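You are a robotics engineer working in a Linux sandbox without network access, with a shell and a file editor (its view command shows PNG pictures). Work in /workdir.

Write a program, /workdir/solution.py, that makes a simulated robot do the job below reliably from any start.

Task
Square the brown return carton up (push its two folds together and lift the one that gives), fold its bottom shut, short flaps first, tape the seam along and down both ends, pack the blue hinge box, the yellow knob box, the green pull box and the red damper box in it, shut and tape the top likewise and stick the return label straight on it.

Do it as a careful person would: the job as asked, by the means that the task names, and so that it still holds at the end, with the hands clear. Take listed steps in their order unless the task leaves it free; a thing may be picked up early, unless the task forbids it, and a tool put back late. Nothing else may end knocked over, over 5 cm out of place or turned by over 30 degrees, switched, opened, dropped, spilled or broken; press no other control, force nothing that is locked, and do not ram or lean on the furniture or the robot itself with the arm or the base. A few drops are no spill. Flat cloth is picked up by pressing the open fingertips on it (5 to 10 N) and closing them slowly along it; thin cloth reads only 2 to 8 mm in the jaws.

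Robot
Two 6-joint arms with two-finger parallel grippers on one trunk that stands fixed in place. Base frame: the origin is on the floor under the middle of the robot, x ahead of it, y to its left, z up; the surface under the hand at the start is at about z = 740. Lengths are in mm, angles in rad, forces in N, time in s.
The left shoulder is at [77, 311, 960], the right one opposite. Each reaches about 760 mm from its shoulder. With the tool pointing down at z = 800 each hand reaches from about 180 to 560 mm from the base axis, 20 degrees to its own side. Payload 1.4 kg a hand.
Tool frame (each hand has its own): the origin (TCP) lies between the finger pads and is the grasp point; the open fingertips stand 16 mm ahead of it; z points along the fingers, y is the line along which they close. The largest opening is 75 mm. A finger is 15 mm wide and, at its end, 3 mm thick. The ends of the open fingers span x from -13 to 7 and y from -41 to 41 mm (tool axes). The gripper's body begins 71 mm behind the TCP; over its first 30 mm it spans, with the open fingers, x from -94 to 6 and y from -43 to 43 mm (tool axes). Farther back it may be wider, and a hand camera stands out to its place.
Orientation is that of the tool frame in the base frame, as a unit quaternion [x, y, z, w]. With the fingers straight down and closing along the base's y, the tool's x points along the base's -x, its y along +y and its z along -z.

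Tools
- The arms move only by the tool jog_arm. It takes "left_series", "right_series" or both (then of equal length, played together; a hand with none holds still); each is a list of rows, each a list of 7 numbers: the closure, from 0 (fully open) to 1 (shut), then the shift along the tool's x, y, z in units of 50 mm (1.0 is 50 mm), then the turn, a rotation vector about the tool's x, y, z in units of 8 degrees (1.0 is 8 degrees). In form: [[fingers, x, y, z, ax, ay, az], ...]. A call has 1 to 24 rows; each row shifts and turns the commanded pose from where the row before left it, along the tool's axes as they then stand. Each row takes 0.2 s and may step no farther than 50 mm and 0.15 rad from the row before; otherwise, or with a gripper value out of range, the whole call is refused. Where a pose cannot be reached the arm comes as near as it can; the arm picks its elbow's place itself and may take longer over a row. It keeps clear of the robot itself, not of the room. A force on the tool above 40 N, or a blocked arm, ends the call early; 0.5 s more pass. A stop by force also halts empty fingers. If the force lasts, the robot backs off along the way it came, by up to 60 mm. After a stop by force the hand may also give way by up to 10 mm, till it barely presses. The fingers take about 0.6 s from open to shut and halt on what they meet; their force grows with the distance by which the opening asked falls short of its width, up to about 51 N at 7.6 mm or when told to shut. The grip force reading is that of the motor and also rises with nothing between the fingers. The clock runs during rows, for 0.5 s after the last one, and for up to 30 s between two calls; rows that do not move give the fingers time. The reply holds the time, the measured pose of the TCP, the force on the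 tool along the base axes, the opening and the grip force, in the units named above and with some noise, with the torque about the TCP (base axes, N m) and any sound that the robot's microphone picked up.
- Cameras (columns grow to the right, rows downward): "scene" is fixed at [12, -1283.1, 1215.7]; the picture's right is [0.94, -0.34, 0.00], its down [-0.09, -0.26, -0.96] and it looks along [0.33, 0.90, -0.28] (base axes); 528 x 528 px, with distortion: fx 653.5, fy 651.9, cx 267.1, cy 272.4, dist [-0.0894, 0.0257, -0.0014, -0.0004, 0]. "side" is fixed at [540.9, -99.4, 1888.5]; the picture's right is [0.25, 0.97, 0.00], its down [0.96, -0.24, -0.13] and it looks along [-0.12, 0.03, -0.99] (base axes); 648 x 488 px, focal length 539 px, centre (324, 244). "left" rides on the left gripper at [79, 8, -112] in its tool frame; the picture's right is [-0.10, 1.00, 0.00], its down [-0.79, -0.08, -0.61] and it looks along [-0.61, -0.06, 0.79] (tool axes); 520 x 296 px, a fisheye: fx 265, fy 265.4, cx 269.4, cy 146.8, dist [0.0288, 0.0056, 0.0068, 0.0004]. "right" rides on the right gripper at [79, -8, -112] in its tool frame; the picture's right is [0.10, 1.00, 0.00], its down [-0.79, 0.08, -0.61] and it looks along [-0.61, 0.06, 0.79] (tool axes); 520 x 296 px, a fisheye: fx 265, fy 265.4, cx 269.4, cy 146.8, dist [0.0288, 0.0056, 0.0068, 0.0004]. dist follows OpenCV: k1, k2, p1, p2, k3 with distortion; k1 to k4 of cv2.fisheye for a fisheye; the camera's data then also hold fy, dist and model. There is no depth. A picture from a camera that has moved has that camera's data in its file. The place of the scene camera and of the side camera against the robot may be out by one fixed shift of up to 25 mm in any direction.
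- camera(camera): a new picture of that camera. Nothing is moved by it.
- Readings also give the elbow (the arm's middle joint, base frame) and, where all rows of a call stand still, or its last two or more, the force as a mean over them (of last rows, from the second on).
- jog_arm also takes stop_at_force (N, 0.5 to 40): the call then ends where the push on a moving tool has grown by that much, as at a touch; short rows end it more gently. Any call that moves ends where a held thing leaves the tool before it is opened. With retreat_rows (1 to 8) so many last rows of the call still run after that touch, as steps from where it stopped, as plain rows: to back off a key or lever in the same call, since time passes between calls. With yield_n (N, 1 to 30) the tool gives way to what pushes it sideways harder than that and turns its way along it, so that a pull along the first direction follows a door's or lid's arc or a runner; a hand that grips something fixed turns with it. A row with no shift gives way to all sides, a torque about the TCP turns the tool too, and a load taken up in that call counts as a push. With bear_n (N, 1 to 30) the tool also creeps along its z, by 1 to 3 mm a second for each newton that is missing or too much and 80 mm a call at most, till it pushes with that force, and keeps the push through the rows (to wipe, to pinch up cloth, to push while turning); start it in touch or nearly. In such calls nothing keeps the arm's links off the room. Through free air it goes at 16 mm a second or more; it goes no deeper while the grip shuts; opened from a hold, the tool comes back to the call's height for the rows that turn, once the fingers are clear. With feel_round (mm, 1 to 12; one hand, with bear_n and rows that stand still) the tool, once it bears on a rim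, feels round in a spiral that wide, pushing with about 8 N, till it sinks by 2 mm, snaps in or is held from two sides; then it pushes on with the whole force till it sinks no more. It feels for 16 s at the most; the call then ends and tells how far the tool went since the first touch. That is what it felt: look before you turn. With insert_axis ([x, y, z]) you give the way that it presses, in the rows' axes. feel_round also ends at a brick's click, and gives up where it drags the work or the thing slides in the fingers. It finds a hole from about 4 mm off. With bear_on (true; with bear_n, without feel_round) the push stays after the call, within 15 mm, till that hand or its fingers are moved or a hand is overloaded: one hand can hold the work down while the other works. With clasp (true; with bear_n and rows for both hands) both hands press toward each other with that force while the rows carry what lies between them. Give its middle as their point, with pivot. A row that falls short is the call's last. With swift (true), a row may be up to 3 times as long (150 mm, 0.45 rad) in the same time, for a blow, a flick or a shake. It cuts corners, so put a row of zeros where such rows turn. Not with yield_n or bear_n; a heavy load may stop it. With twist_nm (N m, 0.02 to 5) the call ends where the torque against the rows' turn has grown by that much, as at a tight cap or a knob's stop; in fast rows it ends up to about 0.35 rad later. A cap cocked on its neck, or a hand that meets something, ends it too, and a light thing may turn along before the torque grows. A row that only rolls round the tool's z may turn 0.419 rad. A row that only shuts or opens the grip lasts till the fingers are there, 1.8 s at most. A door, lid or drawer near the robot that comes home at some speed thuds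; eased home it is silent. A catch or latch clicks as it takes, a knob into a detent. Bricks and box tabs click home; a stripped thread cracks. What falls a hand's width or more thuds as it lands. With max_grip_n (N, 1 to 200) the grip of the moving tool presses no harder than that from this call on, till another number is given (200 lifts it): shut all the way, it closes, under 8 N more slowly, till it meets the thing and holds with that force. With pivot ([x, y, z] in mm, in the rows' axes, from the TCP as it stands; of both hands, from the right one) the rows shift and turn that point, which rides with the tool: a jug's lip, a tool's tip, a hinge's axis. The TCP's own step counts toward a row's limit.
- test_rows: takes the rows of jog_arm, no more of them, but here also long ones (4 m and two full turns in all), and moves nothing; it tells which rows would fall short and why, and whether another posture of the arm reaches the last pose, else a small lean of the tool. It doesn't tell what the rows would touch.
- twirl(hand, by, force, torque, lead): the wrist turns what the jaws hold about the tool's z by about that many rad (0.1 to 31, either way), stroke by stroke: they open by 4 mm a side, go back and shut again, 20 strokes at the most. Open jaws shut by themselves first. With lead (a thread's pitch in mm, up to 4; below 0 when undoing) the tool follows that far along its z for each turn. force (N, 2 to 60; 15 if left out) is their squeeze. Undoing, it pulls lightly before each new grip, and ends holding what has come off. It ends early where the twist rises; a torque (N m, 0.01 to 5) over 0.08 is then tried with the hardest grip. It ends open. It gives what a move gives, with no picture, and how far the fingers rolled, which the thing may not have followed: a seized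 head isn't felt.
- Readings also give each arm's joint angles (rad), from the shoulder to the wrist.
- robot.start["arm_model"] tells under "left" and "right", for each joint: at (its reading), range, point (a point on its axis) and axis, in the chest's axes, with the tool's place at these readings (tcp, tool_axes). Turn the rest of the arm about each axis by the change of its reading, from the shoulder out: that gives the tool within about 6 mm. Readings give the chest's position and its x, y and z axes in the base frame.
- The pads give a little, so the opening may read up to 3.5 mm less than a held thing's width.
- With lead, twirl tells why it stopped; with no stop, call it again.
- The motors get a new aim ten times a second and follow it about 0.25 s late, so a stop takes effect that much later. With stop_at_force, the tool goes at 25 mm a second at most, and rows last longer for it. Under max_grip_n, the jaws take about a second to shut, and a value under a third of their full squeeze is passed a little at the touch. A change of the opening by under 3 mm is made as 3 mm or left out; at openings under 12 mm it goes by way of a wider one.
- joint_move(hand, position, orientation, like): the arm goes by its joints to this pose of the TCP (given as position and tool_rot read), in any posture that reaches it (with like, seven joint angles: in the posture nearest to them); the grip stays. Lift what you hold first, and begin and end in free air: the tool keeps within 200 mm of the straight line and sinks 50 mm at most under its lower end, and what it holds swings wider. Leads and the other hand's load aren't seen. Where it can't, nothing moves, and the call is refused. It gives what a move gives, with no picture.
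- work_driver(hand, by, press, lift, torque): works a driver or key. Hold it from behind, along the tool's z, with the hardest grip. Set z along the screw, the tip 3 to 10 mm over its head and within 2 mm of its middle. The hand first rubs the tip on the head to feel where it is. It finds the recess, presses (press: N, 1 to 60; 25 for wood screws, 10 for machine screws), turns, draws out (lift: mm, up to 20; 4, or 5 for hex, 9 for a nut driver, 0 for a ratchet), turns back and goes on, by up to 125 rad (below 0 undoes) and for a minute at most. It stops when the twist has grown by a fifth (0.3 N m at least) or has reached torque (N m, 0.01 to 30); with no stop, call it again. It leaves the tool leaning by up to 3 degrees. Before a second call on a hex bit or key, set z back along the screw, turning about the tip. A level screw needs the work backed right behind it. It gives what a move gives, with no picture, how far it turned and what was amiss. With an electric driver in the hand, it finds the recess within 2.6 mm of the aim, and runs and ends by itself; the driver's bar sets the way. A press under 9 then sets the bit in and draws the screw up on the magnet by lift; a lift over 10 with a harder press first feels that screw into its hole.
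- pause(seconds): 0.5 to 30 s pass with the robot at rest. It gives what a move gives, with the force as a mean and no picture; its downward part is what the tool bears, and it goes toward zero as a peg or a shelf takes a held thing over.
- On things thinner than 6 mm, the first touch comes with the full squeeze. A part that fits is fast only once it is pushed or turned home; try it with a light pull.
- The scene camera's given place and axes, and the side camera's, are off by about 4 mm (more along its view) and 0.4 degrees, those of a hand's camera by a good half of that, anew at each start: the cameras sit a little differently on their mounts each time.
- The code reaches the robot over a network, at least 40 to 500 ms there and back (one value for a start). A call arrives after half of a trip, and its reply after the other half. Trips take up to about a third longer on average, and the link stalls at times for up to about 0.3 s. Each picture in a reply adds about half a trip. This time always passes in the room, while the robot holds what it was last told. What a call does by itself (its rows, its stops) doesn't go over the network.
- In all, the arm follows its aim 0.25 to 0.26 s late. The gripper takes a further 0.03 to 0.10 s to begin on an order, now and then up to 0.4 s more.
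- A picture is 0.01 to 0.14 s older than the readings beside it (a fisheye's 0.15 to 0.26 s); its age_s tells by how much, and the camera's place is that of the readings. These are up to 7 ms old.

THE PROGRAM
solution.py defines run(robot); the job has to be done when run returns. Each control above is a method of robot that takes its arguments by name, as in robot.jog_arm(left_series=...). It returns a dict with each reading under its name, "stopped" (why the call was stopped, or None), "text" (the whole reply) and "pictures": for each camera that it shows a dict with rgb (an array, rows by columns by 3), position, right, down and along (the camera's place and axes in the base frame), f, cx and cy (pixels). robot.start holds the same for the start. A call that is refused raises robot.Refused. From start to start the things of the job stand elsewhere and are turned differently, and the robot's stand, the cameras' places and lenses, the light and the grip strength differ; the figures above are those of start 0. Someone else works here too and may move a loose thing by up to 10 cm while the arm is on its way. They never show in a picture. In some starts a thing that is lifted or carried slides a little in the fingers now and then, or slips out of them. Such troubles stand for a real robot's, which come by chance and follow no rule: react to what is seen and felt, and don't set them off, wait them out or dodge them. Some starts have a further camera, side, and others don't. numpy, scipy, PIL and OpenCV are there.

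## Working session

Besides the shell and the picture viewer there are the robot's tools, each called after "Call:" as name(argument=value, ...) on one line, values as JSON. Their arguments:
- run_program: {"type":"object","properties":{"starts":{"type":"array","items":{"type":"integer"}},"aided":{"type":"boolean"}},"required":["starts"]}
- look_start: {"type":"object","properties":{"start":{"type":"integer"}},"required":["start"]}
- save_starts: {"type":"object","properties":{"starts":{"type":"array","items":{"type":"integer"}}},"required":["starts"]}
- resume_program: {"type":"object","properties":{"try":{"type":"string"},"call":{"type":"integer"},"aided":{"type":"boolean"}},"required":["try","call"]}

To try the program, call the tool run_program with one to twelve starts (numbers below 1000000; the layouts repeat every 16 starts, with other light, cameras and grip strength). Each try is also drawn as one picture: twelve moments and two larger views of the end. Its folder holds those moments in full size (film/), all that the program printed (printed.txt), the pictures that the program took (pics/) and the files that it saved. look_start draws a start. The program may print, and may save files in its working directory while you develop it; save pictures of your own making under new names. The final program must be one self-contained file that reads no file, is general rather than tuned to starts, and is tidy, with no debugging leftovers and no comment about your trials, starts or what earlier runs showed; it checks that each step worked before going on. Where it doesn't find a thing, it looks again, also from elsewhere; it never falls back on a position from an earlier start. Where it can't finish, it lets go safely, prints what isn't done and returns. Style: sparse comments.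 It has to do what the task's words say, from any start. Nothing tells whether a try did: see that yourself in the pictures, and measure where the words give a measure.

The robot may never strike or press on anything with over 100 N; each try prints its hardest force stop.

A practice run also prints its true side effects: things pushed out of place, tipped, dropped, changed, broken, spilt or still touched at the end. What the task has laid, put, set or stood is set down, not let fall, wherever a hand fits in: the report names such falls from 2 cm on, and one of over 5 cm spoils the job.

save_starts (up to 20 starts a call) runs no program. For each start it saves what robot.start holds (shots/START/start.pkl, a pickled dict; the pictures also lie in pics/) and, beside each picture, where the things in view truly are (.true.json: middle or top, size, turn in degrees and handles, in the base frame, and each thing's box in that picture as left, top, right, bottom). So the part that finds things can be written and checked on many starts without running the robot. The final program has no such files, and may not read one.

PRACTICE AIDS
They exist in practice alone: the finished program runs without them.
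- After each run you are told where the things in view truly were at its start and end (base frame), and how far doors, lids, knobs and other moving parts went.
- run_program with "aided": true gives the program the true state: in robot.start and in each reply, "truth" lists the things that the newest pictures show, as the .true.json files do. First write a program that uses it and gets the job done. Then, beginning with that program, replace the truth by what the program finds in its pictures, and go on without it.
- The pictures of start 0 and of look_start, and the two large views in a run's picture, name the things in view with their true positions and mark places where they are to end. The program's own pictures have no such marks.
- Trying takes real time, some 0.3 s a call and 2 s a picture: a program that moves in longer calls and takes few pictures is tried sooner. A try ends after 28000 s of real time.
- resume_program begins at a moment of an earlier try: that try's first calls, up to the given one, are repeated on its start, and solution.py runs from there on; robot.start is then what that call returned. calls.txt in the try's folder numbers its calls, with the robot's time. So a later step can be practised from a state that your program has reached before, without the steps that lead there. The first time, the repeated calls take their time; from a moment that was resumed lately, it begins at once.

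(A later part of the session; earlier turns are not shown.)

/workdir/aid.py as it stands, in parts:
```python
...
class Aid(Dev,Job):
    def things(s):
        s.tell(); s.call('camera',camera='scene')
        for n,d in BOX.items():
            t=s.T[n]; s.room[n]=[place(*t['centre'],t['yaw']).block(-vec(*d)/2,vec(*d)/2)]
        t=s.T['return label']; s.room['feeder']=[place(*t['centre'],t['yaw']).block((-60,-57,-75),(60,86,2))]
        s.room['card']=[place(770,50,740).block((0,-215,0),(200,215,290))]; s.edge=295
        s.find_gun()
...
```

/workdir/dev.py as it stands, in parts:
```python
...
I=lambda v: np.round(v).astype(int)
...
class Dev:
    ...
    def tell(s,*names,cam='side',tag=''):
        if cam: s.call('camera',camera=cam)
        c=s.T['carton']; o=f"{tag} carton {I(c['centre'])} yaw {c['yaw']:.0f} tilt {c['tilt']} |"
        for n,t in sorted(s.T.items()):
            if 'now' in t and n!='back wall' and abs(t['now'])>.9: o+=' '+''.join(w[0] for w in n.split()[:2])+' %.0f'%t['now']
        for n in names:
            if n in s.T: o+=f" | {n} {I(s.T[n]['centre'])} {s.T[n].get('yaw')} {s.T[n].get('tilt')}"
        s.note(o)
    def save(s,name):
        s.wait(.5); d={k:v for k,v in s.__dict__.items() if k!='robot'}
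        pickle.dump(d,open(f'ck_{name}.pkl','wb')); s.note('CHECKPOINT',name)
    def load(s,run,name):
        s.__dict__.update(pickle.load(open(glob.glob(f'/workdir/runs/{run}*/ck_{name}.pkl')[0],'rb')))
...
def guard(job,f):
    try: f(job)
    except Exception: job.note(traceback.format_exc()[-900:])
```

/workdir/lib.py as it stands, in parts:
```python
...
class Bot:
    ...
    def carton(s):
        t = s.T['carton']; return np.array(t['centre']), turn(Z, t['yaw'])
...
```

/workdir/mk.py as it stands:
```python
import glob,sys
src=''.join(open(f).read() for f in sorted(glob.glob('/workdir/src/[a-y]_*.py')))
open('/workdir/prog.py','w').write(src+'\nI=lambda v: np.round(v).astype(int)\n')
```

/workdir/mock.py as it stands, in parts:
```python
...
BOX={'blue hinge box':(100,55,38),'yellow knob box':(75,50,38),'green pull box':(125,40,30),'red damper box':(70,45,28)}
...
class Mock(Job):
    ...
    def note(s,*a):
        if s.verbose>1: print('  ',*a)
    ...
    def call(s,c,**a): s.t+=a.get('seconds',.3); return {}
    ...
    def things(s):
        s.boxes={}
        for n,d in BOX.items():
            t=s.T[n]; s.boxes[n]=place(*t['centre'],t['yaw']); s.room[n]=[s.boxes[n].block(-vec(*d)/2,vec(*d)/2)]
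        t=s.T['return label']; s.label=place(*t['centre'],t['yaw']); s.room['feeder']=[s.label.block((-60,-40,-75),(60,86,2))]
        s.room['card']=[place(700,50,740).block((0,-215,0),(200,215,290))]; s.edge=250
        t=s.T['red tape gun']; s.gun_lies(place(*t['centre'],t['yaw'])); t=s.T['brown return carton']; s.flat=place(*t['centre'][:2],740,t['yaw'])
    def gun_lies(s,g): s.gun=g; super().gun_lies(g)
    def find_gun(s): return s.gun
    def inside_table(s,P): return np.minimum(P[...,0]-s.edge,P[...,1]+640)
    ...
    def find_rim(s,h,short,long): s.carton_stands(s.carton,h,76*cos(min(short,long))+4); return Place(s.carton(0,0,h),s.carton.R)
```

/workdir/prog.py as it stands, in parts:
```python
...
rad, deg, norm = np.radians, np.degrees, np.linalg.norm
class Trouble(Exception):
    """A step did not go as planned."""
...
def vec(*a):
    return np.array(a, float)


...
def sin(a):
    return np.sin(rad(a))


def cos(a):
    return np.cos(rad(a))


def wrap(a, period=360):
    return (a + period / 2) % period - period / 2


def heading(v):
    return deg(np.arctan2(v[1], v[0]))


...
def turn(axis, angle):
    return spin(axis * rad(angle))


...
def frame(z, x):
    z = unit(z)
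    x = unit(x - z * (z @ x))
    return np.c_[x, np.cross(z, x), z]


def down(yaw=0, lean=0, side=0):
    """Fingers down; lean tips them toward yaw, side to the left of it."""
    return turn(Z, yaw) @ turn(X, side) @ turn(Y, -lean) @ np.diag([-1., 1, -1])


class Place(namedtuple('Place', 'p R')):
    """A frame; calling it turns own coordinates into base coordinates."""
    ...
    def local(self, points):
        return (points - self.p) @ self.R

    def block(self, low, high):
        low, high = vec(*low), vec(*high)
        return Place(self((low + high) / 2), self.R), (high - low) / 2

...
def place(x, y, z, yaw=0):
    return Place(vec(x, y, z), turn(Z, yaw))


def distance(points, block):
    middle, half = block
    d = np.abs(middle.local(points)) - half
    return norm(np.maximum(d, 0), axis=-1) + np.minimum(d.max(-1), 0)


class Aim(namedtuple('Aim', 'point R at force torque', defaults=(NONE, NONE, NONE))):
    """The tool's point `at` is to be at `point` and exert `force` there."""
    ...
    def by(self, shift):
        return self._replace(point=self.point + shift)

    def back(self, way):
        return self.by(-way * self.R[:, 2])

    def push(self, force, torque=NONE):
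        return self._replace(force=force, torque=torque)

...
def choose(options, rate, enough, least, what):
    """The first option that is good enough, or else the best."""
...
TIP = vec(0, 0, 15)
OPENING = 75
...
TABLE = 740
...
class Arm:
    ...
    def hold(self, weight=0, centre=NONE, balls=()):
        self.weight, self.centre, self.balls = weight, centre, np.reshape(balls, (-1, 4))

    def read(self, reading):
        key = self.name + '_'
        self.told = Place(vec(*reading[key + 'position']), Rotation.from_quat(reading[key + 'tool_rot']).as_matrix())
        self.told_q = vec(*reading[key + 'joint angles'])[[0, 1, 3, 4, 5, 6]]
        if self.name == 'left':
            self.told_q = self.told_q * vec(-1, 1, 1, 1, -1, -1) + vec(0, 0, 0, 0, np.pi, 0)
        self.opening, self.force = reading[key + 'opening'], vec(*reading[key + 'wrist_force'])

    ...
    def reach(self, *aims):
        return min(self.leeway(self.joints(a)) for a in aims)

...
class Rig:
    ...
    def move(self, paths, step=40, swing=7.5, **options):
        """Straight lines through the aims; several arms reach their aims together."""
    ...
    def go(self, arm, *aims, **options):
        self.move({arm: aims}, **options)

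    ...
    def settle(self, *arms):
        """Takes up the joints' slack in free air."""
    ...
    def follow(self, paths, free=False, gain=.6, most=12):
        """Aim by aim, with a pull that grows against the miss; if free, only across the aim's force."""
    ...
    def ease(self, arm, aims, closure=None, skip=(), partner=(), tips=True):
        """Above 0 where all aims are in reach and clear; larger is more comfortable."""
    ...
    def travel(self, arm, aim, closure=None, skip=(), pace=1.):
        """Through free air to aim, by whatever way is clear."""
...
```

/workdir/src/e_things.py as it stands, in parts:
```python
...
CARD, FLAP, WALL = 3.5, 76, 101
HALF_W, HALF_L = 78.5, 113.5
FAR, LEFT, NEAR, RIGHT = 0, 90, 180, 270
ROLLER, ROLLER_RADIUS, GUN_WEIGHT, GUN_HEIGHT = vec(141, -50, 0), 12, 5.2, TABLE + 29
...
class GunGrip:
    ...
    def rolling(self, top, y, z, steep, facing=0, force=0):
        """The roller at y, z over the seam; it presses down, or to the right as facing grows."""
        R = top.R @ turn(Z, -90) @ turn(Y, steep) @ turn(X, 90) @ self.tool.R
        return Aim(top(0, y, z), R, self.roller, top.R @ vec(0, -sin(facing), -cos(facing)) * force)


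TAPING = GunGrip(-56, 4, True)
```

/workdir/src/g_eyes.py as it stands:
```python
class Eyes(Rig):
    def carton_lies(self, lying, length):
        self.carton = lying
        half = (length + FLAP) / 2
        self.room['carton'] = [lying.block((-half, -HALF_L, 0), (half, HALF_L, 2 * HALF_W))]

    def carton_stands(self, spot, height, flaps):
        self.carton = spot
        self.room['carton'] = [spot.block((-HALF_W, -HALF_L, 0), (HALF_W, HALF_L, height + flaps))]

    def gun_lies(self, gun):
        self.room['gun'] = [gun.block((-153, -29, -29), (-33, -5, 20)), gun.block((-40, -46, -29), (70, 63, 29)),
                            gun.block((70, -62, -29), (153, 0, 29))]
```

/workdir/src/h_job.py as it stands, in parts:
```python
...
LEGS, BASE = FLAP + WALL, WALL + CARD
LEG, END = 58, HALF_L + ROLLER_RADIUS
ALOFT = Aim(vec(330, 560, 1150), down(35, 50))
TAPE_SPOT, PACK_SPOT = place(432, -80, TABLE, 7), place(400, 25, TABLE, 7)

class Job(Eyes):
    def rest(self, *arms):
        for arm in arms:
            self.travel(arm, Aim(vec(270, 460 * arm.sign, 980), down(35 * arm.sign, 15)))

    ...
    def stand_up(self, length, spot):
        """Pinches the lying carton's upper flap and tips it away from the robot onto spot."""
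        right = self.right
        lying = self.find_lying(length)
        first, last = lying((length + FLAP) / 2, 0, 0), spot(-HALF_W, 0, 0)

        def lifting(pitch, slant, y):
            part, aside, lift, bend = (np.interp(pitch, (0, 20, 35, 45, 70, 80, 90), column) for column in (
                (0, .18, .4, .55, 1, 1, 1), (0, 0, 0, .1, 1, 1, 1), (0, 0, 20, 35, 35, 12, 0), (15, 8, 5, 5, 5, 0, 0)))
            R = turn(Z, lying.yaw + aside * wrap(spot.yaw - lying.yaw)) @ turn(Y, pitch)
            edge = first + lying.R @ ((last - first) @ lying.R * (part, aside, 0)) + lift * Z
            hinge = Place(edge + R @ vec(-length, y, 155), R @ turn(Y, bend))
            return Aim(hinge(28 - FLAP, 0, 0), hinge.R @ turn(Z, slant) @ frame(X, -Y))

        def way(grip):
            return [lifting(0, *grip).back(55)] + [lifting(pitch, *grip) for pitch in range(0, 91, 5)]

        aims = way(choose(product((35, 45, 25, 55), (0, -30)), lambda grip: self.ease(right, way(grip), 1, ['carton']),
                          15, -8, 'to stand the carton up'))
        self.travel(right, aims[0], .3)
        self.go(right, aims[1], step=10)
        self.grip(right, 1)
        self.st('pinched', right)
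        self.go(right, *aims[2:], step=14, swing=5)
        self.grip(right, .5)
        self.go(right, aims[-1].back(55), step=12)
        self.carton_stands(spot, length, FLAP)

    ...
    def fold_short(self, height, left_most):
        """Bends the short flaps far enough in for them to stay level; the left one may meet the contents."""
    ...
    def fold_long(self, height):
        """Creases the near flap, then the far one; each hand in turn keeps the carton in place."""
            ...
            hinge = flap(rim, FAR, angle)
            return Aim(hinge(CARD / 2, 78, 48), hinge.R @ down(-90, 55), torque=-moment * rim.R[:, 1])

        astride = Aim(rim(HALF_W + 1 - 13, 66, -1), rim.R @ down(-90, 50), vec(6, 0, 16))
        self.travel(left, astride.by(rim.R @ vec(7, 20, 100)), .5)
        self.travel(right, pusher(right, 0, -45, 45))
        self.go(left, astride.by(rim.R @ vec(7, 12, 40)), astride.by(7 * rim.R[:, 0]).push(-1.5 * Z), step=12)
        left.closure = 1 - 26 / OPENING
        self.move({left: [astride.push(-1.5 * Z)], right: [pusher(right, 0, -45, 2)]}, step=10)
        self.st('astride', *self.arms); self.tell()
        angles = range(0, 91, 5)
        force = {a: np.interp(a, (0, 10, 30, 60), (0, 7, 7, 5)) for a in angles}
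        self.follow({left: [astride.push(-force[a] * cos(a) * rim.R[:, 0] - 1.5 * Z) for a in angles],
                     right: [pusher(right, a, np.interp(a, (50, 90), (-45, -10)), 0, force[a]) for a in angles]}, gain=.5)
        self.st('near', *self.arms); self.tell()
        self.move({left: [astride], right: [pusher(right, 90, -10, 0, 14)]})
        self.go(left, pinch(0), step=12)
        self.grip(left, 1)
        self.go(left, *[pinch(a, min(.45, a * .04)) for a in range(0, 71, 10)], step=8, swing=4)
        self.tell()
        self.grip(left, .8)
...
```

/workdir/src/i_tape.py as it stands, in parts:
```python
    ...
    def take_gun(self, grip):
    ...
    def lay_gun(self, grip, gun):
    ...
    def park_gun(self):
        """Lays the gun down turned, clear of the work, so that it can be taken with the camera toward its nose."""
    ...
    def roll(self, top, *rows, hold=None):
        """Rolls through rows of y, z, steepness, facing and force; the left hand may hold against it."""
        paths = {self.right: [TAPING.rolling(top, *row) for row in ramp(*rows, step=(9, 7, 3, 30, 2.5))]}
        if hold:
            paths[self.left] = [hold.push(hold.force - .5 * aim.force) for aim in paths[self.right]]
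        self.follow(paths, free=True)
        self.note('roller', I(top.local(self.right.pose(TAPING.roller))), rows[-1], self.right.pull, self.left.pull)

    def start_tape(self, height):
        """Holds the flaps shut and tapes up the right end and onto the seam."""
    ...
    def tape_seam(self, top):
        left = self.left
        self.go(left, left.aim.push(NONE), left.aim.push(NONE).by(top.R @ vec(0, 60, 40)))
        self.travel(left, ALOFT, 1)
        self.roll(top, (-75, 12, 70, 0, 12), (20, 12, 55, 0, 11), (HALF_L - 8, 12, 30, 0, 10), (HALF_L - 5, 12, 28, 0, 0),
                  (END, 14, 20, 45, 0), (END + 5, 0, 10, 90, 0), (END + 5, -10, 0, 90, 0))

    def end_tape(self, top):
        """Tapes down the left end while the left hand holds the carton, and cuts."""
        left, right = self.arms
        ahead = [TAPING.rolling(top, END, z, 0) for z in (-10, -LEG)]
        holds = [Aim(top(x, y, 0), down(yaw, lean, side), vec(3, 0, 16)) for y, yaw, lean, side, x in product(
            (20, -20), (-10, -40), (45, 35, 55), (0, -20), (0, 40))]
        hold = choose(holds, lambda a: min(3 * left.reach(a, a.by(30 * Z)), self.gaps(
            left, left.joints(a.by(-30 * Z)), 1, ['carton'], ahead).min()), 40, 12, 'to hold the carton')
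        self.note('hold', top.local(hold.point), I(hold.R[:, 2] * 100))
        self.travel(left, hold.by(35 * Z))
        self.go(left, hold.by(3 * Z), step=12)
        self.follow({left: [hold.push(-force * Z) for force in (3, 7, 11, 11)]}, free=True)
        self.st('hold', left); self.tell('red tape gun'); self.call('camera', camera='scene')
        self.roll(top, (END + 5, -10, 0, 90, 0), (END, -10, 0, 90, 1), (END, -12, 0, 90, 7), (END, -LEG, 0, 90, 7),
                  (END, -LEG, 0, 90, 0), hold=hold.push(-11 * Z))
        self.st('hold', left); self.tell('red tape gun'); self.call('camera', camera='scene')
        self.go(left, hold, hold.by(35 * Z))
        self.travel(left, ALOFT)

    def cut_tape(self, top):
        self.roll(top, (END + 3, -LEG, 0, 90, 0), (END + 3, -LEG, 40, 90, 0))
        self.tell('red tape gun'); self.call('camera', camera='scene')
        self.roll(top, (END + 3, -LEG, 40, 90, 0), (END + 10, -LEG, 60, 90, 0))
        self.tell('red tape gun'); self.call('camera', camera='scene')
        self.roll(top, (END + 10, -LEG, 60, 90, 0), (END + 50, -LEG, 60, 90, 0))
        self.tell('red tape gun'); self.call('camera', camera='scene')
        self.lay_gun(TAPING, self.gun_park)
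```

```bash
cd /workdir; python3 - <<'E'
s=open('src/h_job.py').read()
s=s.replace("    # flaps\n",'''    def tip_over(self):
        """Clamps the carton between two fingertips and lets it swing over its far edge, away from the robot."""
        self.find_rim(LEGS, 90, 90)
        spot = self.carton
        edge = LYING_FROM - spot.p[0]

        def clamp(*rows):
            return {arm: [Aim(spot(x * X + turn(Y, tilt) @ vec(-HALF_W - 48, arm.sign * (HALF_L + gap), 145)),
                              spot.R @ down(0, 12, -50 * arm.sign), vec(6, -3 * arm.sign, 15),
                              spot.R @ vec(0, -arm.sign * force, -weight)) for x, tilt, gap, force, weight in rows]
                    for arm in self.arms}

        for arm, (aim,) in clamp((HALF_W, 0, 35, 0, 0)).items():
            self.travel(arm, aim, 1)
        self.move(clamp((HALF_W, 0, 4, 0, 0), (HALF_W, 0, 0, 7, 0)), step=8)
        self.st('clamp', *self.arms); self.tell()
        self.move(clamp(*[(HALF_W, tilt, 0, 7, 0) for tilt in (2, 4, 7, 10, 14, 18, 22)], (edge, 22, 0, 7, 0)), step=14)
        self.tell()
        self.move(clamp(*[(edge, tilt, 0, 7, .8) for tilt in range(24, 91, 3)]), step=12)
        self.tell()
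        self.move(clamp((edge, 90, 0, 0, 0), (edge, 90, 35, 0, 0)), step=12)
        self.carton_lies(Place(spot(edge + (BASE + FLAP) / 2, 0, 0), spot.R), BASE)

    def shove(self, arm, way):
        """Pushes the standing carton lengthwise with two spread fingertips."""
        spot = self.carton

        def pusher(part, gap=0):
            R = spot.R @ down(-90 * arm.sign, 55)
            return Aim(spot(0, arm.sign * (HALF_L + gap), 62) + part * way, R, vec(-8, 0, 16))

        self.travel(arm, pusher(0, 30), 0)
        self.go(arm, pusher(0), step=10)
        self.follow({arm: [pusher(part) for part in np.linspace(0, 1, int(norm(way) / 12) + 2)[1:]] + [pusher(1)]},
                    gain=.4, most=5)
        self.go(arm, pusher(1, 35))

    # flaps
''')
s=s.replace("LEG, END =","LYING_FROM = 355\nLEG, END =").replace("place(432, -80, TABLE, 7), place(400, 25, TABLE, 7)","place(428, -80, TABLE, 7), place(412, 30, TABLE, 7)")
s=s.replace('''        self.move({left: [astride.push(-1.5 * Z)], right: [pusher(right, 0, -45, 2)]}, step=10)
''','''        self.move({left: [astride.push(-1.5 * Z)], right: [pusher(right, 0, -45, 2)]}, step=10)
        self.follow({left: [astride] * 4})
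''').replace("astride.push(-force[a] * cos(a) * rim.R[:, 0] - 1.5 * Z)","astride.push(-force[a] * cos(a) * rim.R[:, 0])")
open('src/h_job.py','w').write(s)
s=open('src/e_things.py').read()
s=s.replace("FAR, LEFT, NEAR","BOXES = {'green': vec(125, 40, 30), 'blue': vec(100, 55, 38), 'red': vec(70, 45, 28), 'yellow': vec(75, 50, 38)}\nFAR, LEFT, NEAR")
open('src/e_things.py','w').write(s)
s=open('src/g_eyes.py').read()
s=s.replace("    def gun_lies","""    def box_lies(self, name, box):
        self.room[name] = [box.block(-BOXES[name] / 2, BOXES[name] / 2)]

    def gun_lies""")
open('src/g_eyes.py','w').write(s)
s=open('src/i_tape.py').read()
s=s[:s.index("    def cut_tape")]+'''    def cut_tape(self, top):
        self.go(self.right, TAPING.rolling(top, END + 6, -LEG, 30), TAPING.rolling(top, END + 25, -LEG + 10, 55),
                TAPING.rolling(top, END + 90, 30, 55), step=15, swing=5)

    def tape(self, height):
        top = self.start_tape(height)
        self.tape_seam(top)
        self.end_tape(top)
        self.cut_tape(top)
        self.lay_gun(TAPING, self.gun_park)

    def return_gun(self):
        self.take_gun(self.carry_grip)
        self.lay_gun(self.carry_grip, self.gun_home)

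'''
s=s.replace("(END, 14, 20, 45, 0), (END + 5, 0, 10, 90, 0), (END + 5, -10, 0, 90, 0))","(END, 14, 20, 45, 0), (END + 5, 0, 15, 90, 0))")
s=s.replace('''        ahead = [TAPING.rolling(top, END, z, 0) for z in (-10, -LEG)]
''','''
        def way(steep):
            return [TAPING.rolling(top, END, z, steep) for z in (-10, -LEG)]

        low = choose(range(0, 21, 5), lambda steep: self.ease(right, way(steep), skip=['carton']), 12, -8, 'to end the tape')
        self.roll(top, (END + 5, 0, 15, 90, 0), (END + 5, -10, low, 90, 0))
''').replace("['carton'], ahead)","['carton'], way(low))").replace("""(END + 5, -10, 0, 90, 0), (END, -10, 0, 90, 1), (END, -12, 0, 90, 7), (END, -LEG, 0, 90, 7),
                  (END, -LEG, 0, 90, 0), hold""","""(END + 5, -10, low, 90, 0), (END, -10, low, 90, 1), (END, -12, low, 90, 7),
                  (END, -LEG, low, 90, 7), (END, -LEG, low, 90, 0), hold""")
open('src/i_tape.py','w').write(s)
open('src/j_pack.py','w').write('''    # packing

    def box_grips(self, name, box):
        """Ways to grip the box across its width, the plainest first, each as the tool's place in the box's frame."""
        length, width, height = BOXES[name]
        options = sorted(product((0, 10, 20, 30, 40, 48, 55), (0, -10, 10, -20, 20), (0, -12, 12, -24, 24, -34, 34), (0, .5, 1)),
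                         key=lambda option: np.abs(option) @ (1, 3, 3, 15))
        for (lean, side, skew, off), flip in product(options, (0, 180)):
            span = (width + 18 * abs(sin(skew))) / cos(skew) + 18 * abs(sin(side))
            R = turn(Z, flip)
            tool = Place(R @ vec(-off * (length / 2 - 18), 0, height / 2 - 20), R @ down(skew, lean, side))
            if span < OPENING - 7:
                yield Aim(box(tool.p), box.R @ tool.R, TIP), max(1 - (span + 18) / OPENING, 0), lean == side == skew == off == 0

    def take_box(self, name, box, aim, closure):
        """Grips and lifts the box; tells where it sits in the hand."""
        left, size = self.left, BOXES[name]
        self.travel(left, aim.by(45 * Z).back(10), closure)
        self.go(left, aim.by(25 * Z), step=15)
        self.settle(left)
        self.go(left, aim, step=10)
        self.grip(left, 1, 14)
        self.st('box', left)
        if abs(left.opening - size[1]) > 12:
            raise Trouble(f'the {name} box was missed')
        hand = left.pose
        held = Place(hand.local(box.p), hand.R.T @ box.R)
        balls = [(*held(x, 0, 0), size[1] / 2) for x in np.linspace(-1, 1, 4) * (size[0] - size[1] + 10) / 2]
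        left.hold(1.2, held.p, balls)
        del self.room[name]
        self.go(left, aim.by(45 * Z), step=12)
        return held

    def release_box(self, size):
        self.left.hold()
        self.grip(self.left, max(1 - (size[1] + 8) / OPENING, 0))

    def bring_near(self, name, box, aim, closure):
        """Moves the box to where the hand can take it from straight above."""
        left, size = self.left, BOXES[name]
        tool = Place(box.local(aim.point), box.R.T @ aim.R)

        def grip_at(spot):
            return Aim(spot(tool.p), spot.R @ tool.R, TIP)

        def rate(spot):
            aims = [grip_at(spot), Aim(spot(0, 0, size[2] / 2 - 20), down(heading(-grip_at(spot).R[:, 0])), TIP)]
            ends = spot(vec([-size[0] / 2, 0, 0], [0, 0, 0], [size[0] / 2, 0, 0]))
            room = min(self.inside_table(ends).min() - 30, *[distance(ends, b).min() - 50 for other, blocks in self.room.items()
                                                             if other not in (name, 'table') for b in blocks])
            return room - 100 if room < 0 else min(room, self.ease(left, aims, closure, [name, 'table']))

        ahead = 180 * (tool.R[0, 0] > 0)
        spots = [Place(left.base * (1, 1, 0) + turn(Z, a) @ vec(r, 0, box.p[2]), turn(Z, a + ahead))
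                 for r, a in product(range(340, 470, 20), range(-30, 60, 5))]
        spot = choose(sorted(spots, key=lambda s: norm(s.p - box.p)), rate, 15, 0, f'to set the {name} box down')
        self.take_box(name, box, aim, closure)
        self.travel(left, grip_at(spot).by(40 * Z), pace=.7)
        self.go(left, grip_at(spot).by(-1 * Z), step=8)
        self.release_box(size)
        self.go(left, left.aim.by(45 * Z).back(10), step=15)
        self.box_lies(name, spot)

    def nudge(self, name, box):
        """Pushes a corner round, so that an end of the box points at the hand."""
        left, size = self.left, BOXES[name]
        bearing = heading(box.p - left.base)
        slant = wrap(box.yaw - bearing, 180)
        way, R = np.sign(slant), down(bearing, 55)
        corner = vec(-size[0] / 2, way * (size[1] / 2 - 9), size[2] / 2 - 17)
        pole = vec(0, -way * (size[0] ** 2 + size[1] ** 2) / 13 / (size[1] / 2 + size[0] / 8), 0)
        lying = Place(box.p, turn(Z, bearing + slant))
        aims = [Aim(lying(pole + turn(Z, -way * a) @ (corner - pole)), R, TIP) for a in np.linspace(0, min(abs(slant), 55), 9)]
        start = aims[0].by(-20 * lying.R[:, 0])
        self.travel(left, start.by(45 * Z).back(10), 1)
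        self.go(left, start, *aims, step=8)
        self.go(left, aims[-1].back(15).by(40 * Z), step=15)

    def put_in(self, name, held, slot):
        left, size = self.left, BOXES[name]
        spot = self.carton
        R = spot.R @ turn(Z, -90 if held.R[0, 0] < 0 else 90) @ held.R.T
        across = turn(Z, heading(spot.p - left.base)) @ Y

        def over(z):
            return Aim(spot(*slot[:2], z + size[2] / 2), turn(across, -np.interp(z, (120, 200), (0, 10))) @ R, held.p)

        self.travel(left, over(BASE + FLAP + 22), pace=.7)
        self.go(left, over(BASE + FLAP - 20), step=15)
        self.settle(left)
        self.go(left, over(120), over(slot[2] + 25), step=14)
        self.settle(left)
        self.go(left, over(slot[2] + 1), step=6)
        self.st('in', left); self.tell(name)
        self.release_box(size)
        self.go(left, over(120), over(BASE + FLAP + 22), step=20)
        self.tell(name)

    def pack(self, name):
        left = self.left
        for _ in range(6):
            self.find_rim(BASE, 0, 0)
            box = self.find_box(name)
            grip = next((g for g in self.box_grips(name, box) if left.reach(g[0], g[0].by(45 * Z)) > 2
                         and self.ease(left, [g[0]], g[1], [name, 'table']) > 0), None)
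            self.note(name, I(box.p), grip and (I(grip[0].R[:, 2] * 100), grip[2]))
            if grip is None:
                self.nudge(name, box)
            elif grip[2]:
                return self.put_in(name, self.take_box(name, box, *grip[:2]), SLOTS[name])
            else:
                self.bring_near(name, box, *grip[:2])
        raise Trouble(f'the {name} box cannot be got hold of')

''')
s=open('src/h_job.py').read()
s=s.replace("LYING_FROM = 355\n","LYING_FROM = 355\nSLOTS = {'green': (-30, 14, CARD), 'blue': (28, 14, CARD), 'red': (-28, 14, CARD + 30), 'yellow': (28, 14, CARD + 38)}\n")
open('src/h_job.py','w').write(s)
s=open('mock.py').read()
s=s.replace("s.boxes[n]=place(*t['centre'],t['yaw']); s.room[n]=[s.boxes[n].block(-vec(*d)/2,vec(*d)/2)]","s.box_lies(n.split()[0],place(*t['centre'],t['yaw']))")
s+='''    def box_lies(s,n,b): s.boxes[n]=b; super().box_lies(n,b)
    def find_box(s,n): return s.boxes[n]
    def take_box(s,n,*a): s.left.opening=BOXES[n][1]; return super().take_box(n,*a)
    def nudge(s,n,b):
        super().nudge(n,b); az=heading(b.p-s.left.base); sl=wrap(b.yaw-az,180); s.box_lies(n,Place(b.p+5*X,turn(Z,az+sl-np.sign(sl)*min(abs(sl),50))))
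    def shove(s,arm,way): super().shove(arm,way); s.carton=Place(s.carton.p+way,s.carton.R)
'''
open('mock.py','w').write(s)
s=open('aid.py').read()
s=s.replace("s.room[n]=[place(*t['centre'],t['yaw']).block(-vec(*d)/2,vec(*d)/2)]","s.box_lies(n.split()[0],place(*t['centre'],t['yaw']))")
s+='''    def find_box(s,n):
        s.tell(); s.call('camera',camera='scene'); t=s.T[[k for k in BOX if k.startswith(n)][0]]; b=place(*t['centre'],t['yaw']); s.box_lies(n,b); return b
'''
open('aid.py','w').write(s)
s=open('dev.py').read()
s=s.replace("        for n in names:\n","        for n in names:\n            n=next((k for k in s.T if k.startswith(n+' ') and k.endswith('box')),n)\n")
open('dev.py','w').write(s)
E
python3 mk.py; cat > t.py <<'E'
from mock import *
for st in map(int,sys.argv[1:]):
  print('--',st); b=Mock(st); b.things(); 
  try:
    b.rest(*b.arms); b.park_gun()
    b.carton_stands(TAPE_SPOT,LEGS,4)
    b.tip_over(); b.stand_up(BASE,PACK_SPOT); b.rest(b.right)
    for n in BOXES: b.pack(n)
    b.shove(b.left,TAPE_SPOT.p-PACK_SPOT.p)
    b.fold_short(BASE,100); b.fold_long(BASE); b.tape(BASE); b.find_rim(BASE,90,90); b.shove(b.right,vec(-15,130,0)); b.find_rim(BASE,90,90); b.return_gun()
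    print(b.t)
  except Trouble as e: print('TROUBLE',e,[f.name for f in traceback.extract_tb(e.__traceback__)][1:])
E
time python3 t.py 12 1
```

```text
-- 12
take_gun:738 r/gun -17 15
stand_up:611 travel right ends in carton -3 ball 11
rest:535 travel right starts in carton -8 ball 11
take_box:876 travel left starts in carton -18 ball 17
take_box:880 l/green -12 10
take_box:889 l/card -28 34
bring_near:916 travel left starts in card -28 ball 34
bring_near:916 l/card -31 34
take_box:880 l/green -13 10
take_box:880 l/blue -13 10
take_box:880 l/red -11 10
bring_near:916 travel left starts in card 0 ball 37
take_box:880 l/yellow -13 10
take_gun:738 r/gun -17 15
517.8
-- 1
take_gun:738 r/gun -17 15
stand_up:611 travel right ends in carton -3 ball 11
rest:535 travel right starts in carton -8 ball 11
take_box:876 travel left starts in carton -18 ball 17
take_box:880 l/green -13 10
take_box:880 l/blue -13 10
take_box:880 l/red -9 10
take_box:889 l/card -17 34
bring_near:916 travel left starts in card -17 ball 34
bring_near:916 l/card -5 34
take_box:880 l/red -11 10
take_box:879 l/yellow -5 15
take_box:880 l/yellow -16 11
take_box:880 l/yellow -13 10
take_gun:738 r/gun -17 15
509.79999999999995
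real	0m7.629s
user	0m7.666s
sys	0m0.075s
```

```bash
cd /workdir; sed -i 's/lifting(0, \*grip).back(55)/lifting(0, *grip).back(70)/; s/aims\[-1\].back(55), step=12/aims[-1].back(70), step=14/' src/h_job.py; python3 mk.py; cat > solution.py <<'E'
import sys; sys.path.insert(0,'/workdir')
from aid import *
def main(b):
    b.load('069','taped'); L,R=b.arms
    for n in BOX: b.room.pop(n)
    for n in BOXES: b.find_box(n)
    b.tip_over(); b.rest(L); b.save('lying')
    b.stand_up(BASE,PACK_SPOT); b.rest(R); b.tell(); b.save('open')
    for n in BOXES: b.pack(n); b.save(n)
def run(robot): guard(Aid(robot),main)
E
```

```text
(no output)
```

Call:
resume_program(try="069_start12", call=265, aided=true)

```text
start 12: the program ran to its end; ended at 520 s after 44 calls; force stops 0; side effects: none; picture: runs/071_start12/film.png
truly, at the start (base frame, mm): brown return carton middle [430.0, 133.0, 742.0], turned -94.0 degrees; blue hinge box middle [457.0, 318.0, 759.0], turned 5.0 degrees; brown return carton inside top [386.0, 137.0, 818.0], turned -94.0 degrees; yellow knob box middle [555.0, 435.0, 759.0], turned 135.0 degrees; green pull box middle [685.0, 58.0, 755.0], turned -119.0 degrees; red damper box middle [673.0, 280.0, 754.0], turned -76.0 degrees; return label middle [547.0, -405.0, 815.0], turned -90.0 degrees; brown return carton back bottom flap middle [330.0, -9.0, 751.0], turned to 0.0 degrees (shut 90.0, open 0.0); brown return carton back wall middle [418.0, -16.0, 751.0], turned to 178.0 degrees (shut 90.0, open 0.0); brown return carton left bottom flap middle [348.0, 175.0, 748.0], turned to 0.0 degrees (shut 90.0, open 0.0); brown return carton left wall middle [433.0, 168.0, 748.0], turned to 2.0 degrees (shut 90.0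, open 0.0); brown return carton front bottom flap middle [341.0, 140.0, 742.0], turned to 0.0 degrees (shut 90.0, open 0.0); brown return carton back top flap middle [507.0, -23.0, 751.0], turned to 0.0 degrees (shut 90.0, open 0.0); brown return carton left top flap middle [517.0, 162.0, 748.0], turned to 0.0 degrees (shut 90.0, open 0.0); brown return carton front top flap middle [519.0, 126.0, 742.0], turned to 0.0 degrees (shut 90.0, open 0.0); red tape gun middle [545.0, -205.0, 769.0], turned 24.0 degrees
truly, at the end (base frame, mm): brown return carton middle [501.0, 34.0, 792.0], turned -83.0 degrees; blue hinge box middle [457.0, 318.0, 759.0], turned 5.0 degrees; brown return carton inside top [425.0, 25.0, 748.0], turned -83.0 degrees; yellow knob box middle [555.0, 435.0, 759.0], turned 135.0 degrees; green pull box middle [687.0, 59.0, 755.0], turned -128.0 degrees; red damper box middle [673.0, 280.0, 754.0], turned -76.0 degrees; return label middle [547.0, -405.0, 815.0], turned -90.0 degrees; carton leaflet middle [876.0, 37.0, 873.0], turned -89.0 degrees; brown return carton front top flap middle [500.0, 34.0, 881.0], turned to 1.5 degrees (shut 90.0, open 0.0); brown return carton front bottom flap middle [463.0, 30.0, 742.0], turned to 90.4 degrees (shut 90.0, open 0.0); red tape gun middle [395.0, -404.0, 769.0], turned -80.0 degrees; brown return carton right bottom flap middle [435.0, -46.0, 747.0], turned to 92.6 degrees (shut 90.0, open 0.0); brown return carton left bottom flap middle [414.0, 100.0, 746.0], turned to 91.1 degrees (shut 90.0, open 0.0); brown return carton right wall middle [438.0, -84.0, 792.0], turned to 91.9 degrees (shut 90.0, open 0.0); brown return carton left wall middle [411.0, 138.0, 792.0], turned to 91.9 degrees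 (shut 90.0, open 0.0); brown return carton right top flap middle [438.0, -84.0, 877.0], turned to 0.0 degrees (shut 90.0, open 0.0)
truly, parts that move: brown return carton back bottom flap turns from 90 (shut) to 0 (open) degrees: 0 at the start, 0 to 90.4 on the way, 90.3 at the end; brown return carton back wall turns from 90 (shut) to 0 (open) degrees: 178 at the start, 88.1 to 178 on the way, 88.1 at the end; brown return carton left bottom flap turns from 90 (shut) to 0 (open) degrees: 0 at the start, 0 to 94.1 on the way, 91.1 at the end; brown return carton left wall turns from 90 (shut) to 0 (open) degrees: 2 at the start, 2 to 91.9 on the way, 91.9 at the end; brown return carton front bottom flap turns from 90 (shut) to 0 (open) degrees: 0 at the start, 0 to 90.4 on the way, 90.4 at the end; brown return carton back top flap turns from 90 (shut) to 0 (open) degrees: 0 at the start, 0 to 1.2 on the way, 1.2 at the end; brown return carton left top flap turns from 90 (shut) to 0 (open) degrees: 0 at the start, 0 to 0 on the way, -0 at the end; brown return carton front top flap turns from 90 (shut) to 0 (open) degrees: 0 at the start, -6.1 to 1.5 on the way, 1.5 at the end
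```

```bash
cd /workdir; ./ll | cut -c1-190 | sed 's/bb 90 //; s/fb 90 //; s/lb 94 //; s/rb 94 //'
```

```text
[266 442s] carton [336 -99 866] yaw -85 tilt 90 | bt 1 ft 1 lw 92 rw 92
[268 442s] carton [336 -99 866] yaw -85 tilt 90 | bt 1 ft 1 lw 92 rw 92
[270 442s] carton [336 -99 866] yaw -85 tilt 90 | bt 1 ft 1 lw 92 rw 92
[272 442s] carton [336 -99 866] yaw -85 tilt 90 | bt 1 ft 1 lw 92 rw 92
[274 442s] carton [336 -99 866] yaw -85 tilt 90 | bt 1 ft 1 lw 92 rw 92
[278 457s] clamp l [354 19 888] miss [1 0 -3] [1 0 0] F [-4 9 2] o 0
[278 457s] clamp r [373 -205 885] miss [2 -2 0] [-1 -1 0] F [0 -8 0] o 0
[279 457s] carton [335 -93 866] yaw -87 tilt 90 | bt 1 lw 92 rw 92
[281 462s] carton [257 -100 908] yaw -87 tilt 107 | bt 1 lw 92 rw 92
[283 468s] carton [476 -79 900] yaw -84 tilt 178 | bt 1 lb 93 lw 92 rw 92
[286 475s] CHECKPOINT lying
[287 475s] carton [480 -80 895] yaw -84 tilt 180 | bt 1 lb 93 lw 92 rw 92
[291 485s] pinched r [388 -115 913] miss [-1 -3 -6] [0 2 0] F [0 -1 1] o 3
[297 501s] carton [490 34 792] yaw -83 tilt 90 | bt 1 ft 2 lb 93 lw 92 rw 92
[298 502s] CHECKPOINT open
[299 502s] carton [490 34 792] yaw -83 tilt 90 | bt 1 ft 2 lb 93 lw 92 rw 92
[301 502s] carton [490 34 792] yaw -83 tilt 90 | bt 1 ft 2 lb 93 lw 92 rw 92
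[302 502s] green [674 58 755] (array([67, 18, -72]), False)
[308 517s] box l [677 56 749] miss [-3 2 1] [1 1 -1] F [-2 1 2] o 49
[309 519s] stopped in row 4 (left hand): the held thing left the tool; the commanded pose is now the measured one
[309 519s] ain
 for n in BOXES: b.pack(n); b.save(n)
 ~~~~~~^^^
 File "/workdir/prog.py", line 970, in pack
 self.bring_near(name, box, *grip[:2])
 ~~~~~~~~~~~~~~~^^^^^^^^^^^^^^^^^^^^^^
 File "/workdir/prog.py", line 915, in bring_near
 self.take_box(name, box, aim, closure)
 ~~~~~~~~~~~~~^^^^^^^^^^^^^^^^^^^^^^^^^
 File "/workdir/prog.py", line 889, in take_box
 self.go(left, aim.by(45 * Z), step=12)
 ~~~~~~~^^^^^^^^^^^^^^^^^^^^^^^^^^^^^^^
 File "/workdir/prog.py", line 371, in go
 self.move({arm: aims}, **options)
 ~~~~~~~~~^^^^^^^^^^^^^^^^^^^^^^^^
 File "/workdir/prog.py", line 368, in move
 self.play(rows, **options)
 ~~~~~~~~~^^^^^^^^^^^^^^^^^
 File "/workdir/prog.py", line 357, in play
 raise Trouble(reply['stopped'])
prog.Trouble: stopped in row 4 (left hand): the held thing left the tool; the commanded pose is now the measured one
```

```bash
cd /workdir; sed -i 's/(0, -12, 12, -24, 24, -34, 34)/(0, -10, 10)/' src/j_pack.py; python3 mk.py; cat > solution.py <<'E'
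import sys; sys.path.insert(0,'/workdir')
from aid import *
def main(b):
    b.load('071','open'); L,R=b.arms
    for n in BOXES: b.pack(n); b.save(n)
def run(robot): guard(Aid(robot),main)
E
sed -i "s/self.note(name, I(box.p),/self.note(name, I(box.p), round(box.yaw),/" src/j_pack.py; python3 mk.py
cat > ll <<'E'
#!/bin/bash
cat $(ls -d /workdir/runs/$1* | tail -1)/log.txt | grep -v '^ *[~^]\+ *$' | sed 's/  */ /g; s/\[ /[/g; s/bb 9[01] //; s/fb 9[01] //; s/lb 9[0-4] //; s/rb 9[0-4] //; s/tilt 90 //' | awk '{k=$0; sub(/^\[[^]]*\]/,"",k); if(k!=p) print; p=k}' | cut -c1-200
E
```

```text
(no output)
```

Call:
resume_program(try="071_start12", call=298, aided=true)

```text
start 12: the program ran to its end; ended at 580 s after 48 calls; force stops 0; side effects: none; picture: runs/072_start12/film.png
truly, at the start (base frame, mm): brown return carton middle [430.0, 133.0, 742.0], turned -94.0 degrees; blue hinge box middle [457.0, 318.0, 759.0], turned 5.0 degrees; brown return carton inside top [386.0, 137.0, 818.0], turned -94.0 degrees; yellow knob box middle [555.0, 435.0, 759.0], turned 135.0 degrees; green pull box middle [685.0, 58.0, 755.0], turned -119.0 degrees; red damper box middle [673.0, 280.0, 754.0], turned -76.0 degrees; return label middle [547.0, -405.0, 815.0], turned -90.0 degrees; brown return carton back bottom flap middle [330.0, -9.0, 751.0], turned to 0.0 degrees (shut 90.0, open 0.0); brown return carton back wall middle [418.0, -16.0, 751.0], turned to 178.0 degrees (shut 90.0, open 0.0); brown return carton left bottom flap middle [348.0, 175.0, 748.0], turned to 0.0 degrees (shut 90.0, open 0.0); brown return carton left wall middle [433.0, 168.0, 748.0], turned to 2.0 degrees (shut 90.0, open 0.0); brown return carton front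 bottom flap middle [341.0, 140.0, 742.0], turned to 0.0 degrees (shut 90.0, open 0.0); brown return carton back top flap middle [507.0, -23.0, 751.0], turned to 0.0 degrees (shut 90.0, open 0.0); brown return carton left top flap middle [517.0, 162.0, 748.0], turned to 0.0 degrees (shut 90.0, open 0.0); brown return carton front top flap middle [519.0, 126.0, 742.0], turned to 0.0 degrees (shut 90.0, open 0.0); red tape gun middle [545.0, -205.0, 769.0], turned 24.0 degrees
truly, at the end (base frame, mm): brown return carton middle [491.0, -4.0, 792.0], turned -74.0 degrees; blue hinge box middle [457.0, 318.0, 759.0], turned 5.0 degrees; brown return carton inside top [418.0, -25.0, 748.0], turned -74.0 degrees; yellow knob box middle [555.0, 435.0, 759.0], turned 135.0 degrees; green pull box middle [685.0, 58.0, 755.0], turned -119.0 degrees; red damper box middle [673.0, 280.0, 754.0], turned -76.0 degrees; return label middle [547.0, -405.0, 815.0], turned -90.0 degrees; brown return carton front top flap middle [491.0, -4.0, 881.0], turned to 0.3 degrees (shut 90.0, open 0.0); brown return carton front bottom flap middle [455.0, -15.0, 742.0], turned to 90.3 degrees (shut 90.0, open 0.0); brown return carton left wall middle [386.0, 85.0, 792.0], turned to 91.9 degrees (shut 90.0, open 0.0); brown return carton left bottom flap middle [395.0, 48.0, 746.0], turned to 90.0 degrees (shut 90.0, open 0.0); red tape gun middle [395.0, -404.0, 769.0], turned -80.0 degrees; carton leaflet middle [876.0, 37.0, 873.0], turned -89.0 degrees; brown return carton left top flap middle [386.0, 85.0, 877.0], turned to 0.0 degrees (shut 90.0, open 0.0); brown return carton right bottom flap middle [439.0, -93.0, 746.0], turned to 90.0 degrees (shut 90.0, open 0.0); brown return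 carton back bottom flap middle [379.0, -31.0, 742.0], turned to 90.3 degrees (shut 90.0, open 0.0)
truly, parts that move: brown return carton back bottom flap turns from 90 (shut) to 0 (open) degrees: 0 at the start, 0 to 90.4 on the way, 90.3 at the end; brown return carton back wall turns from 90 (shut) to 0 (open) degrees: 178 at the start, 88.1 to 178 on the way, 88.1 at the end; brown return carton left bottom flap turns from 90 (shut) to 0 (open) degrees: 0 at the start, 0 to 94.1 on the way, 90 at the end; brown return carton left wall turns from 90 (shut) to 0 (open) degrees: 2 at the start, 2 to 91.9 on the way, 91.9 at the end; brown return carton front bottom flap turns from 90 (shut) to 0 (open) degrees: 0 at the start, 0 to 90.4 on the way, 90.3 at the end; brown return carton back top flap turns from 90 (shut) to 0 (open) degrees: 0 at the start, 0 to 1.2 on the way, 1.2 at the end; brown return carton left top flap turns from 90 (shut) to 0 (open) degrees: 0 at the start, -1.2 to 1.1 on the way, 0 at the end; brown return carton front top flap turns from 90 (shut) to 0 (open) degrees: 0 at the start, -6.1 to 1.5 on the way, 0.3 at the end
```

```bash
cd /workdir; ./ll
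```

```text
[299 502s] carton [490 34 792] yaw -83 | bt 1 ft 2 lw 92 rw 92
[302 502s] green [674 58 755] -119 None
[304 515s] the left forearm leant o: 
[307 518s] carton [458 -47 792] yaw -95 | bt 1 lt -1 lw 92 rw 92
[310 518s] green [674 58 755] -119 None
[312 527s] the left forearm leant o: 
[315 530s] carton [453 -47 792] yaw -97 | bt 1 lt -1 lw 92 rw 92
[318 530s] green [674 58 755] -119 None
[320 539s] the left forearm leant o: 
[323 542s] carton [465 -39 792] yaw -89 | bt 1 ft 1 lw 92 rw 92
[326 542s] green [674 58 755] -119 None
[328 552s] the left forearm leant o: 
[331 554s] carton [458 -36 792] yaw -90 | bt 1 lw 92 rw 92
[334 554s] green [674 58 755] -119 None
[336 564s] the left forearm leant o: 
[339 567s] carton [464 -20 792] yaw -86 | bt 1 lw 92 rw 92
[342 567s] green [674 58 755] -119 None
[344 576s] the left forearm leant o: 
[346 580s] Traceback (most recent call last):
 File "/workdir/dev.py", line 50, in guard
 try: f(job)
 File "solution.py", line 5, in main
 for n in BOXES: b.pack(n); b.save(n)
 File "/workdir/prog.py", line 971, in pack
 raise Trouble(f'the {name} box cannot be got hold of')
prog.Trouble: the green box cannot be got hold of
```

```bash
cd /workdir; python3 - <<'E'
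s=open('src/j_pack.py').read()
a=s.index("    def nudge("); b=s.index("    def put_in(")
s=s[:a]+'''    def nudge(self, name, box):
        """Pushes a corner round, so that an end of the box comes to point at the arm."""
        left, size = self.left, BOXES[name]
        bearing = heading(box.p - left.base)

        def stroke(slant, lean):
            way, lying = np.sign(slant), Place(box.p, turn(Z, bearing + slant))
            corner = vec(-size[0] / 2, way * (size[1] / 2 - 10), size[2] / 2 - 20)
            pole = vec(0, -way * (size[0] ** 2 + size[1] ** 2) / 13 / (size[1] / 2 + size[0] / 8), 0)
            aims = [Aim(lying(pole + turn(Z, -way * angle) @ (corner - pole)), down(bearing, lean), TIP)
                    for angle in np.linspace(0, min(abs(slant), 55), 9)]
            start = aims[0].by(-22 * lying.R[:, 0])
            return [start.by(35 * Z).back(20), start, *aims, aims[-1].by(35 * Z).back(20)]

        slant = wrap(box.yaw - bearing, 180)
        slants = [slant, slant - 180 * np.sign(slant)][:1 + (abs(slant) > 60)]
        aims = choose([stroke(*option) for option in product(slants, (50, 55))],
                      lambda aims: self.ease(left, aims, 1, [name, 'table']), 8, -2, f'to turn the {name} box')
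        self.travel(left, aims[0], 1)
        self.go(left, *aims[1:], step=9)

'''+s[b:]
a=s.index("    def pack(")
s=s[:a]+'''    def get_ready(self, name):
        """Turns and moves the box until it is out of the way and can be taken from above; gives that grip."""
        left = self.left
        for _ in range(7):
            box = self.find_box(name)
            grip = next((g for g in self.box_grips(name, box) if left.reach(g[0], g[0].by(45 * Z)) > 2
                         and self.ease(left, [g[0]], g[1], [name, 'table']) > 0), None)
            self.note(name, I(box.p), round(box.yaw), grip and (I(grip[0].R[:, 2] * 100), grip[2]))
            if grip is None:
                self.nudge(name, box)
            elif grip[2]:
                return box, grip[0], grip[1]
            else:
                self.bring_near(name, box, *grip[:2])
        raise Trouble(f'the {name} box cannot be got hold of')

    def pack(self, name):
        self.find_rim(BASE, 0, 0)
        self.put_in(name, self.take_box(name, *self.get_ready(name)), SLOTS[name])

'''
open('src/j_pack.py','w').write(s)
E
python3 mk.py; cat > solution.py <<'E'
import sys; sys.path.insert(0,'/workdir')
from aid import *
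def main(b):
    b.load('069','taped'); L,R=b.arms
    for n in BOX: b.room.pop(n)
    for n in BOXES: b.find_box(n)
    b.room['card']=[place(790,40,740).block((0,-215,0),(200,215,290))]
    b.room['work']=[PACK_SPOT.block((-100,-130,0),(100,170,1))]
    for n in BOXES: b.get_ready(n)
    del b.room['work']; b.save('ready')
    b.tip_over(); b.rest(L); b.save('lying')
    b.stand_up(BASE,PACK_SPOT); b.rest(R); b.tell(); b.save('open')
    for n in BOXES: b.pack(n); b.save(n)
def run(robot): guard(Aid(robot),main)
E
```

```text
(no output)
```

Call:
resume_program(try="069_start12", call=265, aided=true)

```text
start 12: the program ran to its end; ended at 523 s after 43 calls; force stops 0; side effects: none; picture: runs/073_start12/film.png
truly, at the start (base frame, mm): brown return carton middle [430.0, 133.0, 742.0], turned -94.0 degrees; blue hinge box middle [457.0, 318.0, 759.0], turned 5.0 degrees; brown return carton inside top [386.0, 137.0, 818.0], turned -94.0 degrees; yellow knob box middle [555.0, 435.0, 759.0], turned 135.0 degrees; green pull box middle [685.0, 58.0, 755.0], turned -119.0 degrees; red damper box middle [673.0, 280.0, 754.0], turned -76.0 degrees; return label middle [547.0, -405.0, 815.0], turned -90.0 degrees; brown return carton back bottom flap middle [330.0, -9.0, 751.0], turned to 0.0 degrees (shut 90.0, open 0.0); brown return carton back wall middle [418.0, -16.0, 751.0], turned to 178.0 degrees (shut 90.0, open 0.0); brown return carton left bottom flap middle [348.0, 175.0, 748.0], turned to 0.0 degrees (shut 90.0, open 0.0); brown return carton left wall middle [433.0, 168.0, 748.0], turned to 2.0 degrees (shut 90.0, open 0.0); brown return carton front bottom flap middle [341.0, 140.0, 742.0], turned to 0.0 degrees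 (shut 90.0, open 0.0); brown return carton back top flap middle [507.0, -23.0, 751.0], turned to 0.0 degrees (shut 90.0, open 0.0); brown return carton left top flap middle [517.0, 162.0, 748.0], turned to 0.0 degrees (shut 90.0, open 0.0); brown return carton front top flap middle [519.0, 126.0, 742.0], turned to 0.0 degrees (shut 90.0, open 0.0); red tape gun middle [545.0, -205.0, 769.0], turned 24.0 degrees
truly, at the end (base frame, mm): brown return carton middle [347.0, -99.0, 866.0], turned -85.0 degrees; blue hinge box middle [457.0, 318.0, 759.0], turned 5.0 degrees; brown return carton inside top [424.0, -93.0, 911.0], turned -85.0 degrees; yellow knob box middle [555.0, 435.0, 759.0], turned 135.0 degrees; green pull box middle [678.0, 49.0, 755.0], turned -113.0 degrees; red damper box middle [673.0, 280.0, 754.0], turned -76.0 degrees; return label middle [547.0, -405.0, 815.0], turned -90.0 degrees; red tape gun middle [395.0, -404.0, 769.0], turned -80.0 degrees; brown return carton right wall middle [433.0, -201.0, 866.0], turned to 91.9 degrees (shut 90.0, open 0.0); brown return carton right top flap middle [433.0, -201.0, 782.0], turned to 0.0 degrees (shut 90.0, open 0.0); brown return carton right bottom flap middle [428.0, -164.0, 910.0], turned to 94.4 degrees (shut 90.0, open 0.0); brown return carton back top flap middle [499.0, -81.0, 778.0], turned to 1.2 degrees (shut 90.0, open 0.0); brown return carton back wall middle [500.0, -81.0, 866.0], turned to 88.1 degrees (shut 90.0, open 0.0); brown return carton left top flap middle [415.0, 22.0, 782.0], turned to -0.0 degrees (shut 90.0, open 0.0); brown return carton left wall middle [415.0, 22.0, 866.0], turned to 91.9 degrees (shut 90.0, open 0.0); label feeder middle [573.0, -404.0, 777.0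], turned -90.0 degrees
truly, parts that move: brown return carton back bottom flap turns from 90 (shut) to 0 (open) degrees: 0 at the start, 0 to 90.4 on the way, 90.4 at the end; brown return carton back wall turns from 90 (shut) to 0 (open) degrees: 178 at the start, 88.1 to 178 on the way, 88.1 at the end; brown return carton left bottom flap turns from 90 (shut) to 0 (open) degrees: 0 at the start, 0 to 0 on the way, 0 at the end; brown return carton left wall turns from 90 (shut) to 0 (open) degrees: 2 at the start, 2 to 91.9 on the way, 91.9 at the end; brown return carton front bottom flap turns from 90 (shut) to 0 (open) degrees: 0 at the start, 0 to 90.4 on the way, 90.4 at the end; brown return carton back top flap turns from 90 (shut) to 0 (open) degrees: 0 at the start, 0 to 1.2 on the way, 1.2 at the end; brown return carton left top flap turns from 90 (shut) to 0 (open) degrees: 0 at the start, 0 to 0 on the way, -0 at the end; brown return carton front top flap turns from 90 (shut) to 0 (open) degrees: 0 at the start, 0 to 1 on the way, 1 at the end
```

```bash
cd /workdir; ./ll
```

```text
[266 442s] carton [336 -99 866] yaw -85 | bt 1 ft 1 lw 92 rw 92
[275 442s] green [674 58 755] -119 None
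[279 459s] carton [336 -99 866] yaw -85 | bt 1 ft 1 lw 92 rw 92
[280 459s] green [673 57 755] -118 None
[284 470s] carton [336 -99 866] yaw -85 | bt 1 ft 1 lw 92 rw 92
[285 470s] green [672 56 755] -118 None
[289 480s] carton [336 -99 866] yaw -85 | bt 1 ft 1 lw 92 rw 92
[290 480s] green [672 55 755] -117 None
[294 491s] carton [336 -99 866] yaw -85 | bt 1 ft 1 lw 92 rw 92
[295 491s] green [671 54 755] -117 None
[299 502s] carton [336 -99 866] yaw -85 | bt 1 ft 1 lw 92 rw 92
[300 502s] green [669 52 755] -115 None
[304 512s] carton [336 -99 866] yaw -85 | bt 1 ft 1 lw 92 rw 92
[305 512s] green [668 51 755] -114 None
[308 522s] Traceback (most recent call last):
 File "/workdir/dev.py", line 50, in guard
 try: f(job)
 File "solution.py", line 9, in main
 for n in BOXES: b.get_ready(n)
 File "/workdir/prog.py", line 977, in get_ready
 raise Trouble(f'the {name} box cannot be got hold of')
prog.Trouble: the green box cannot be got hold of
```

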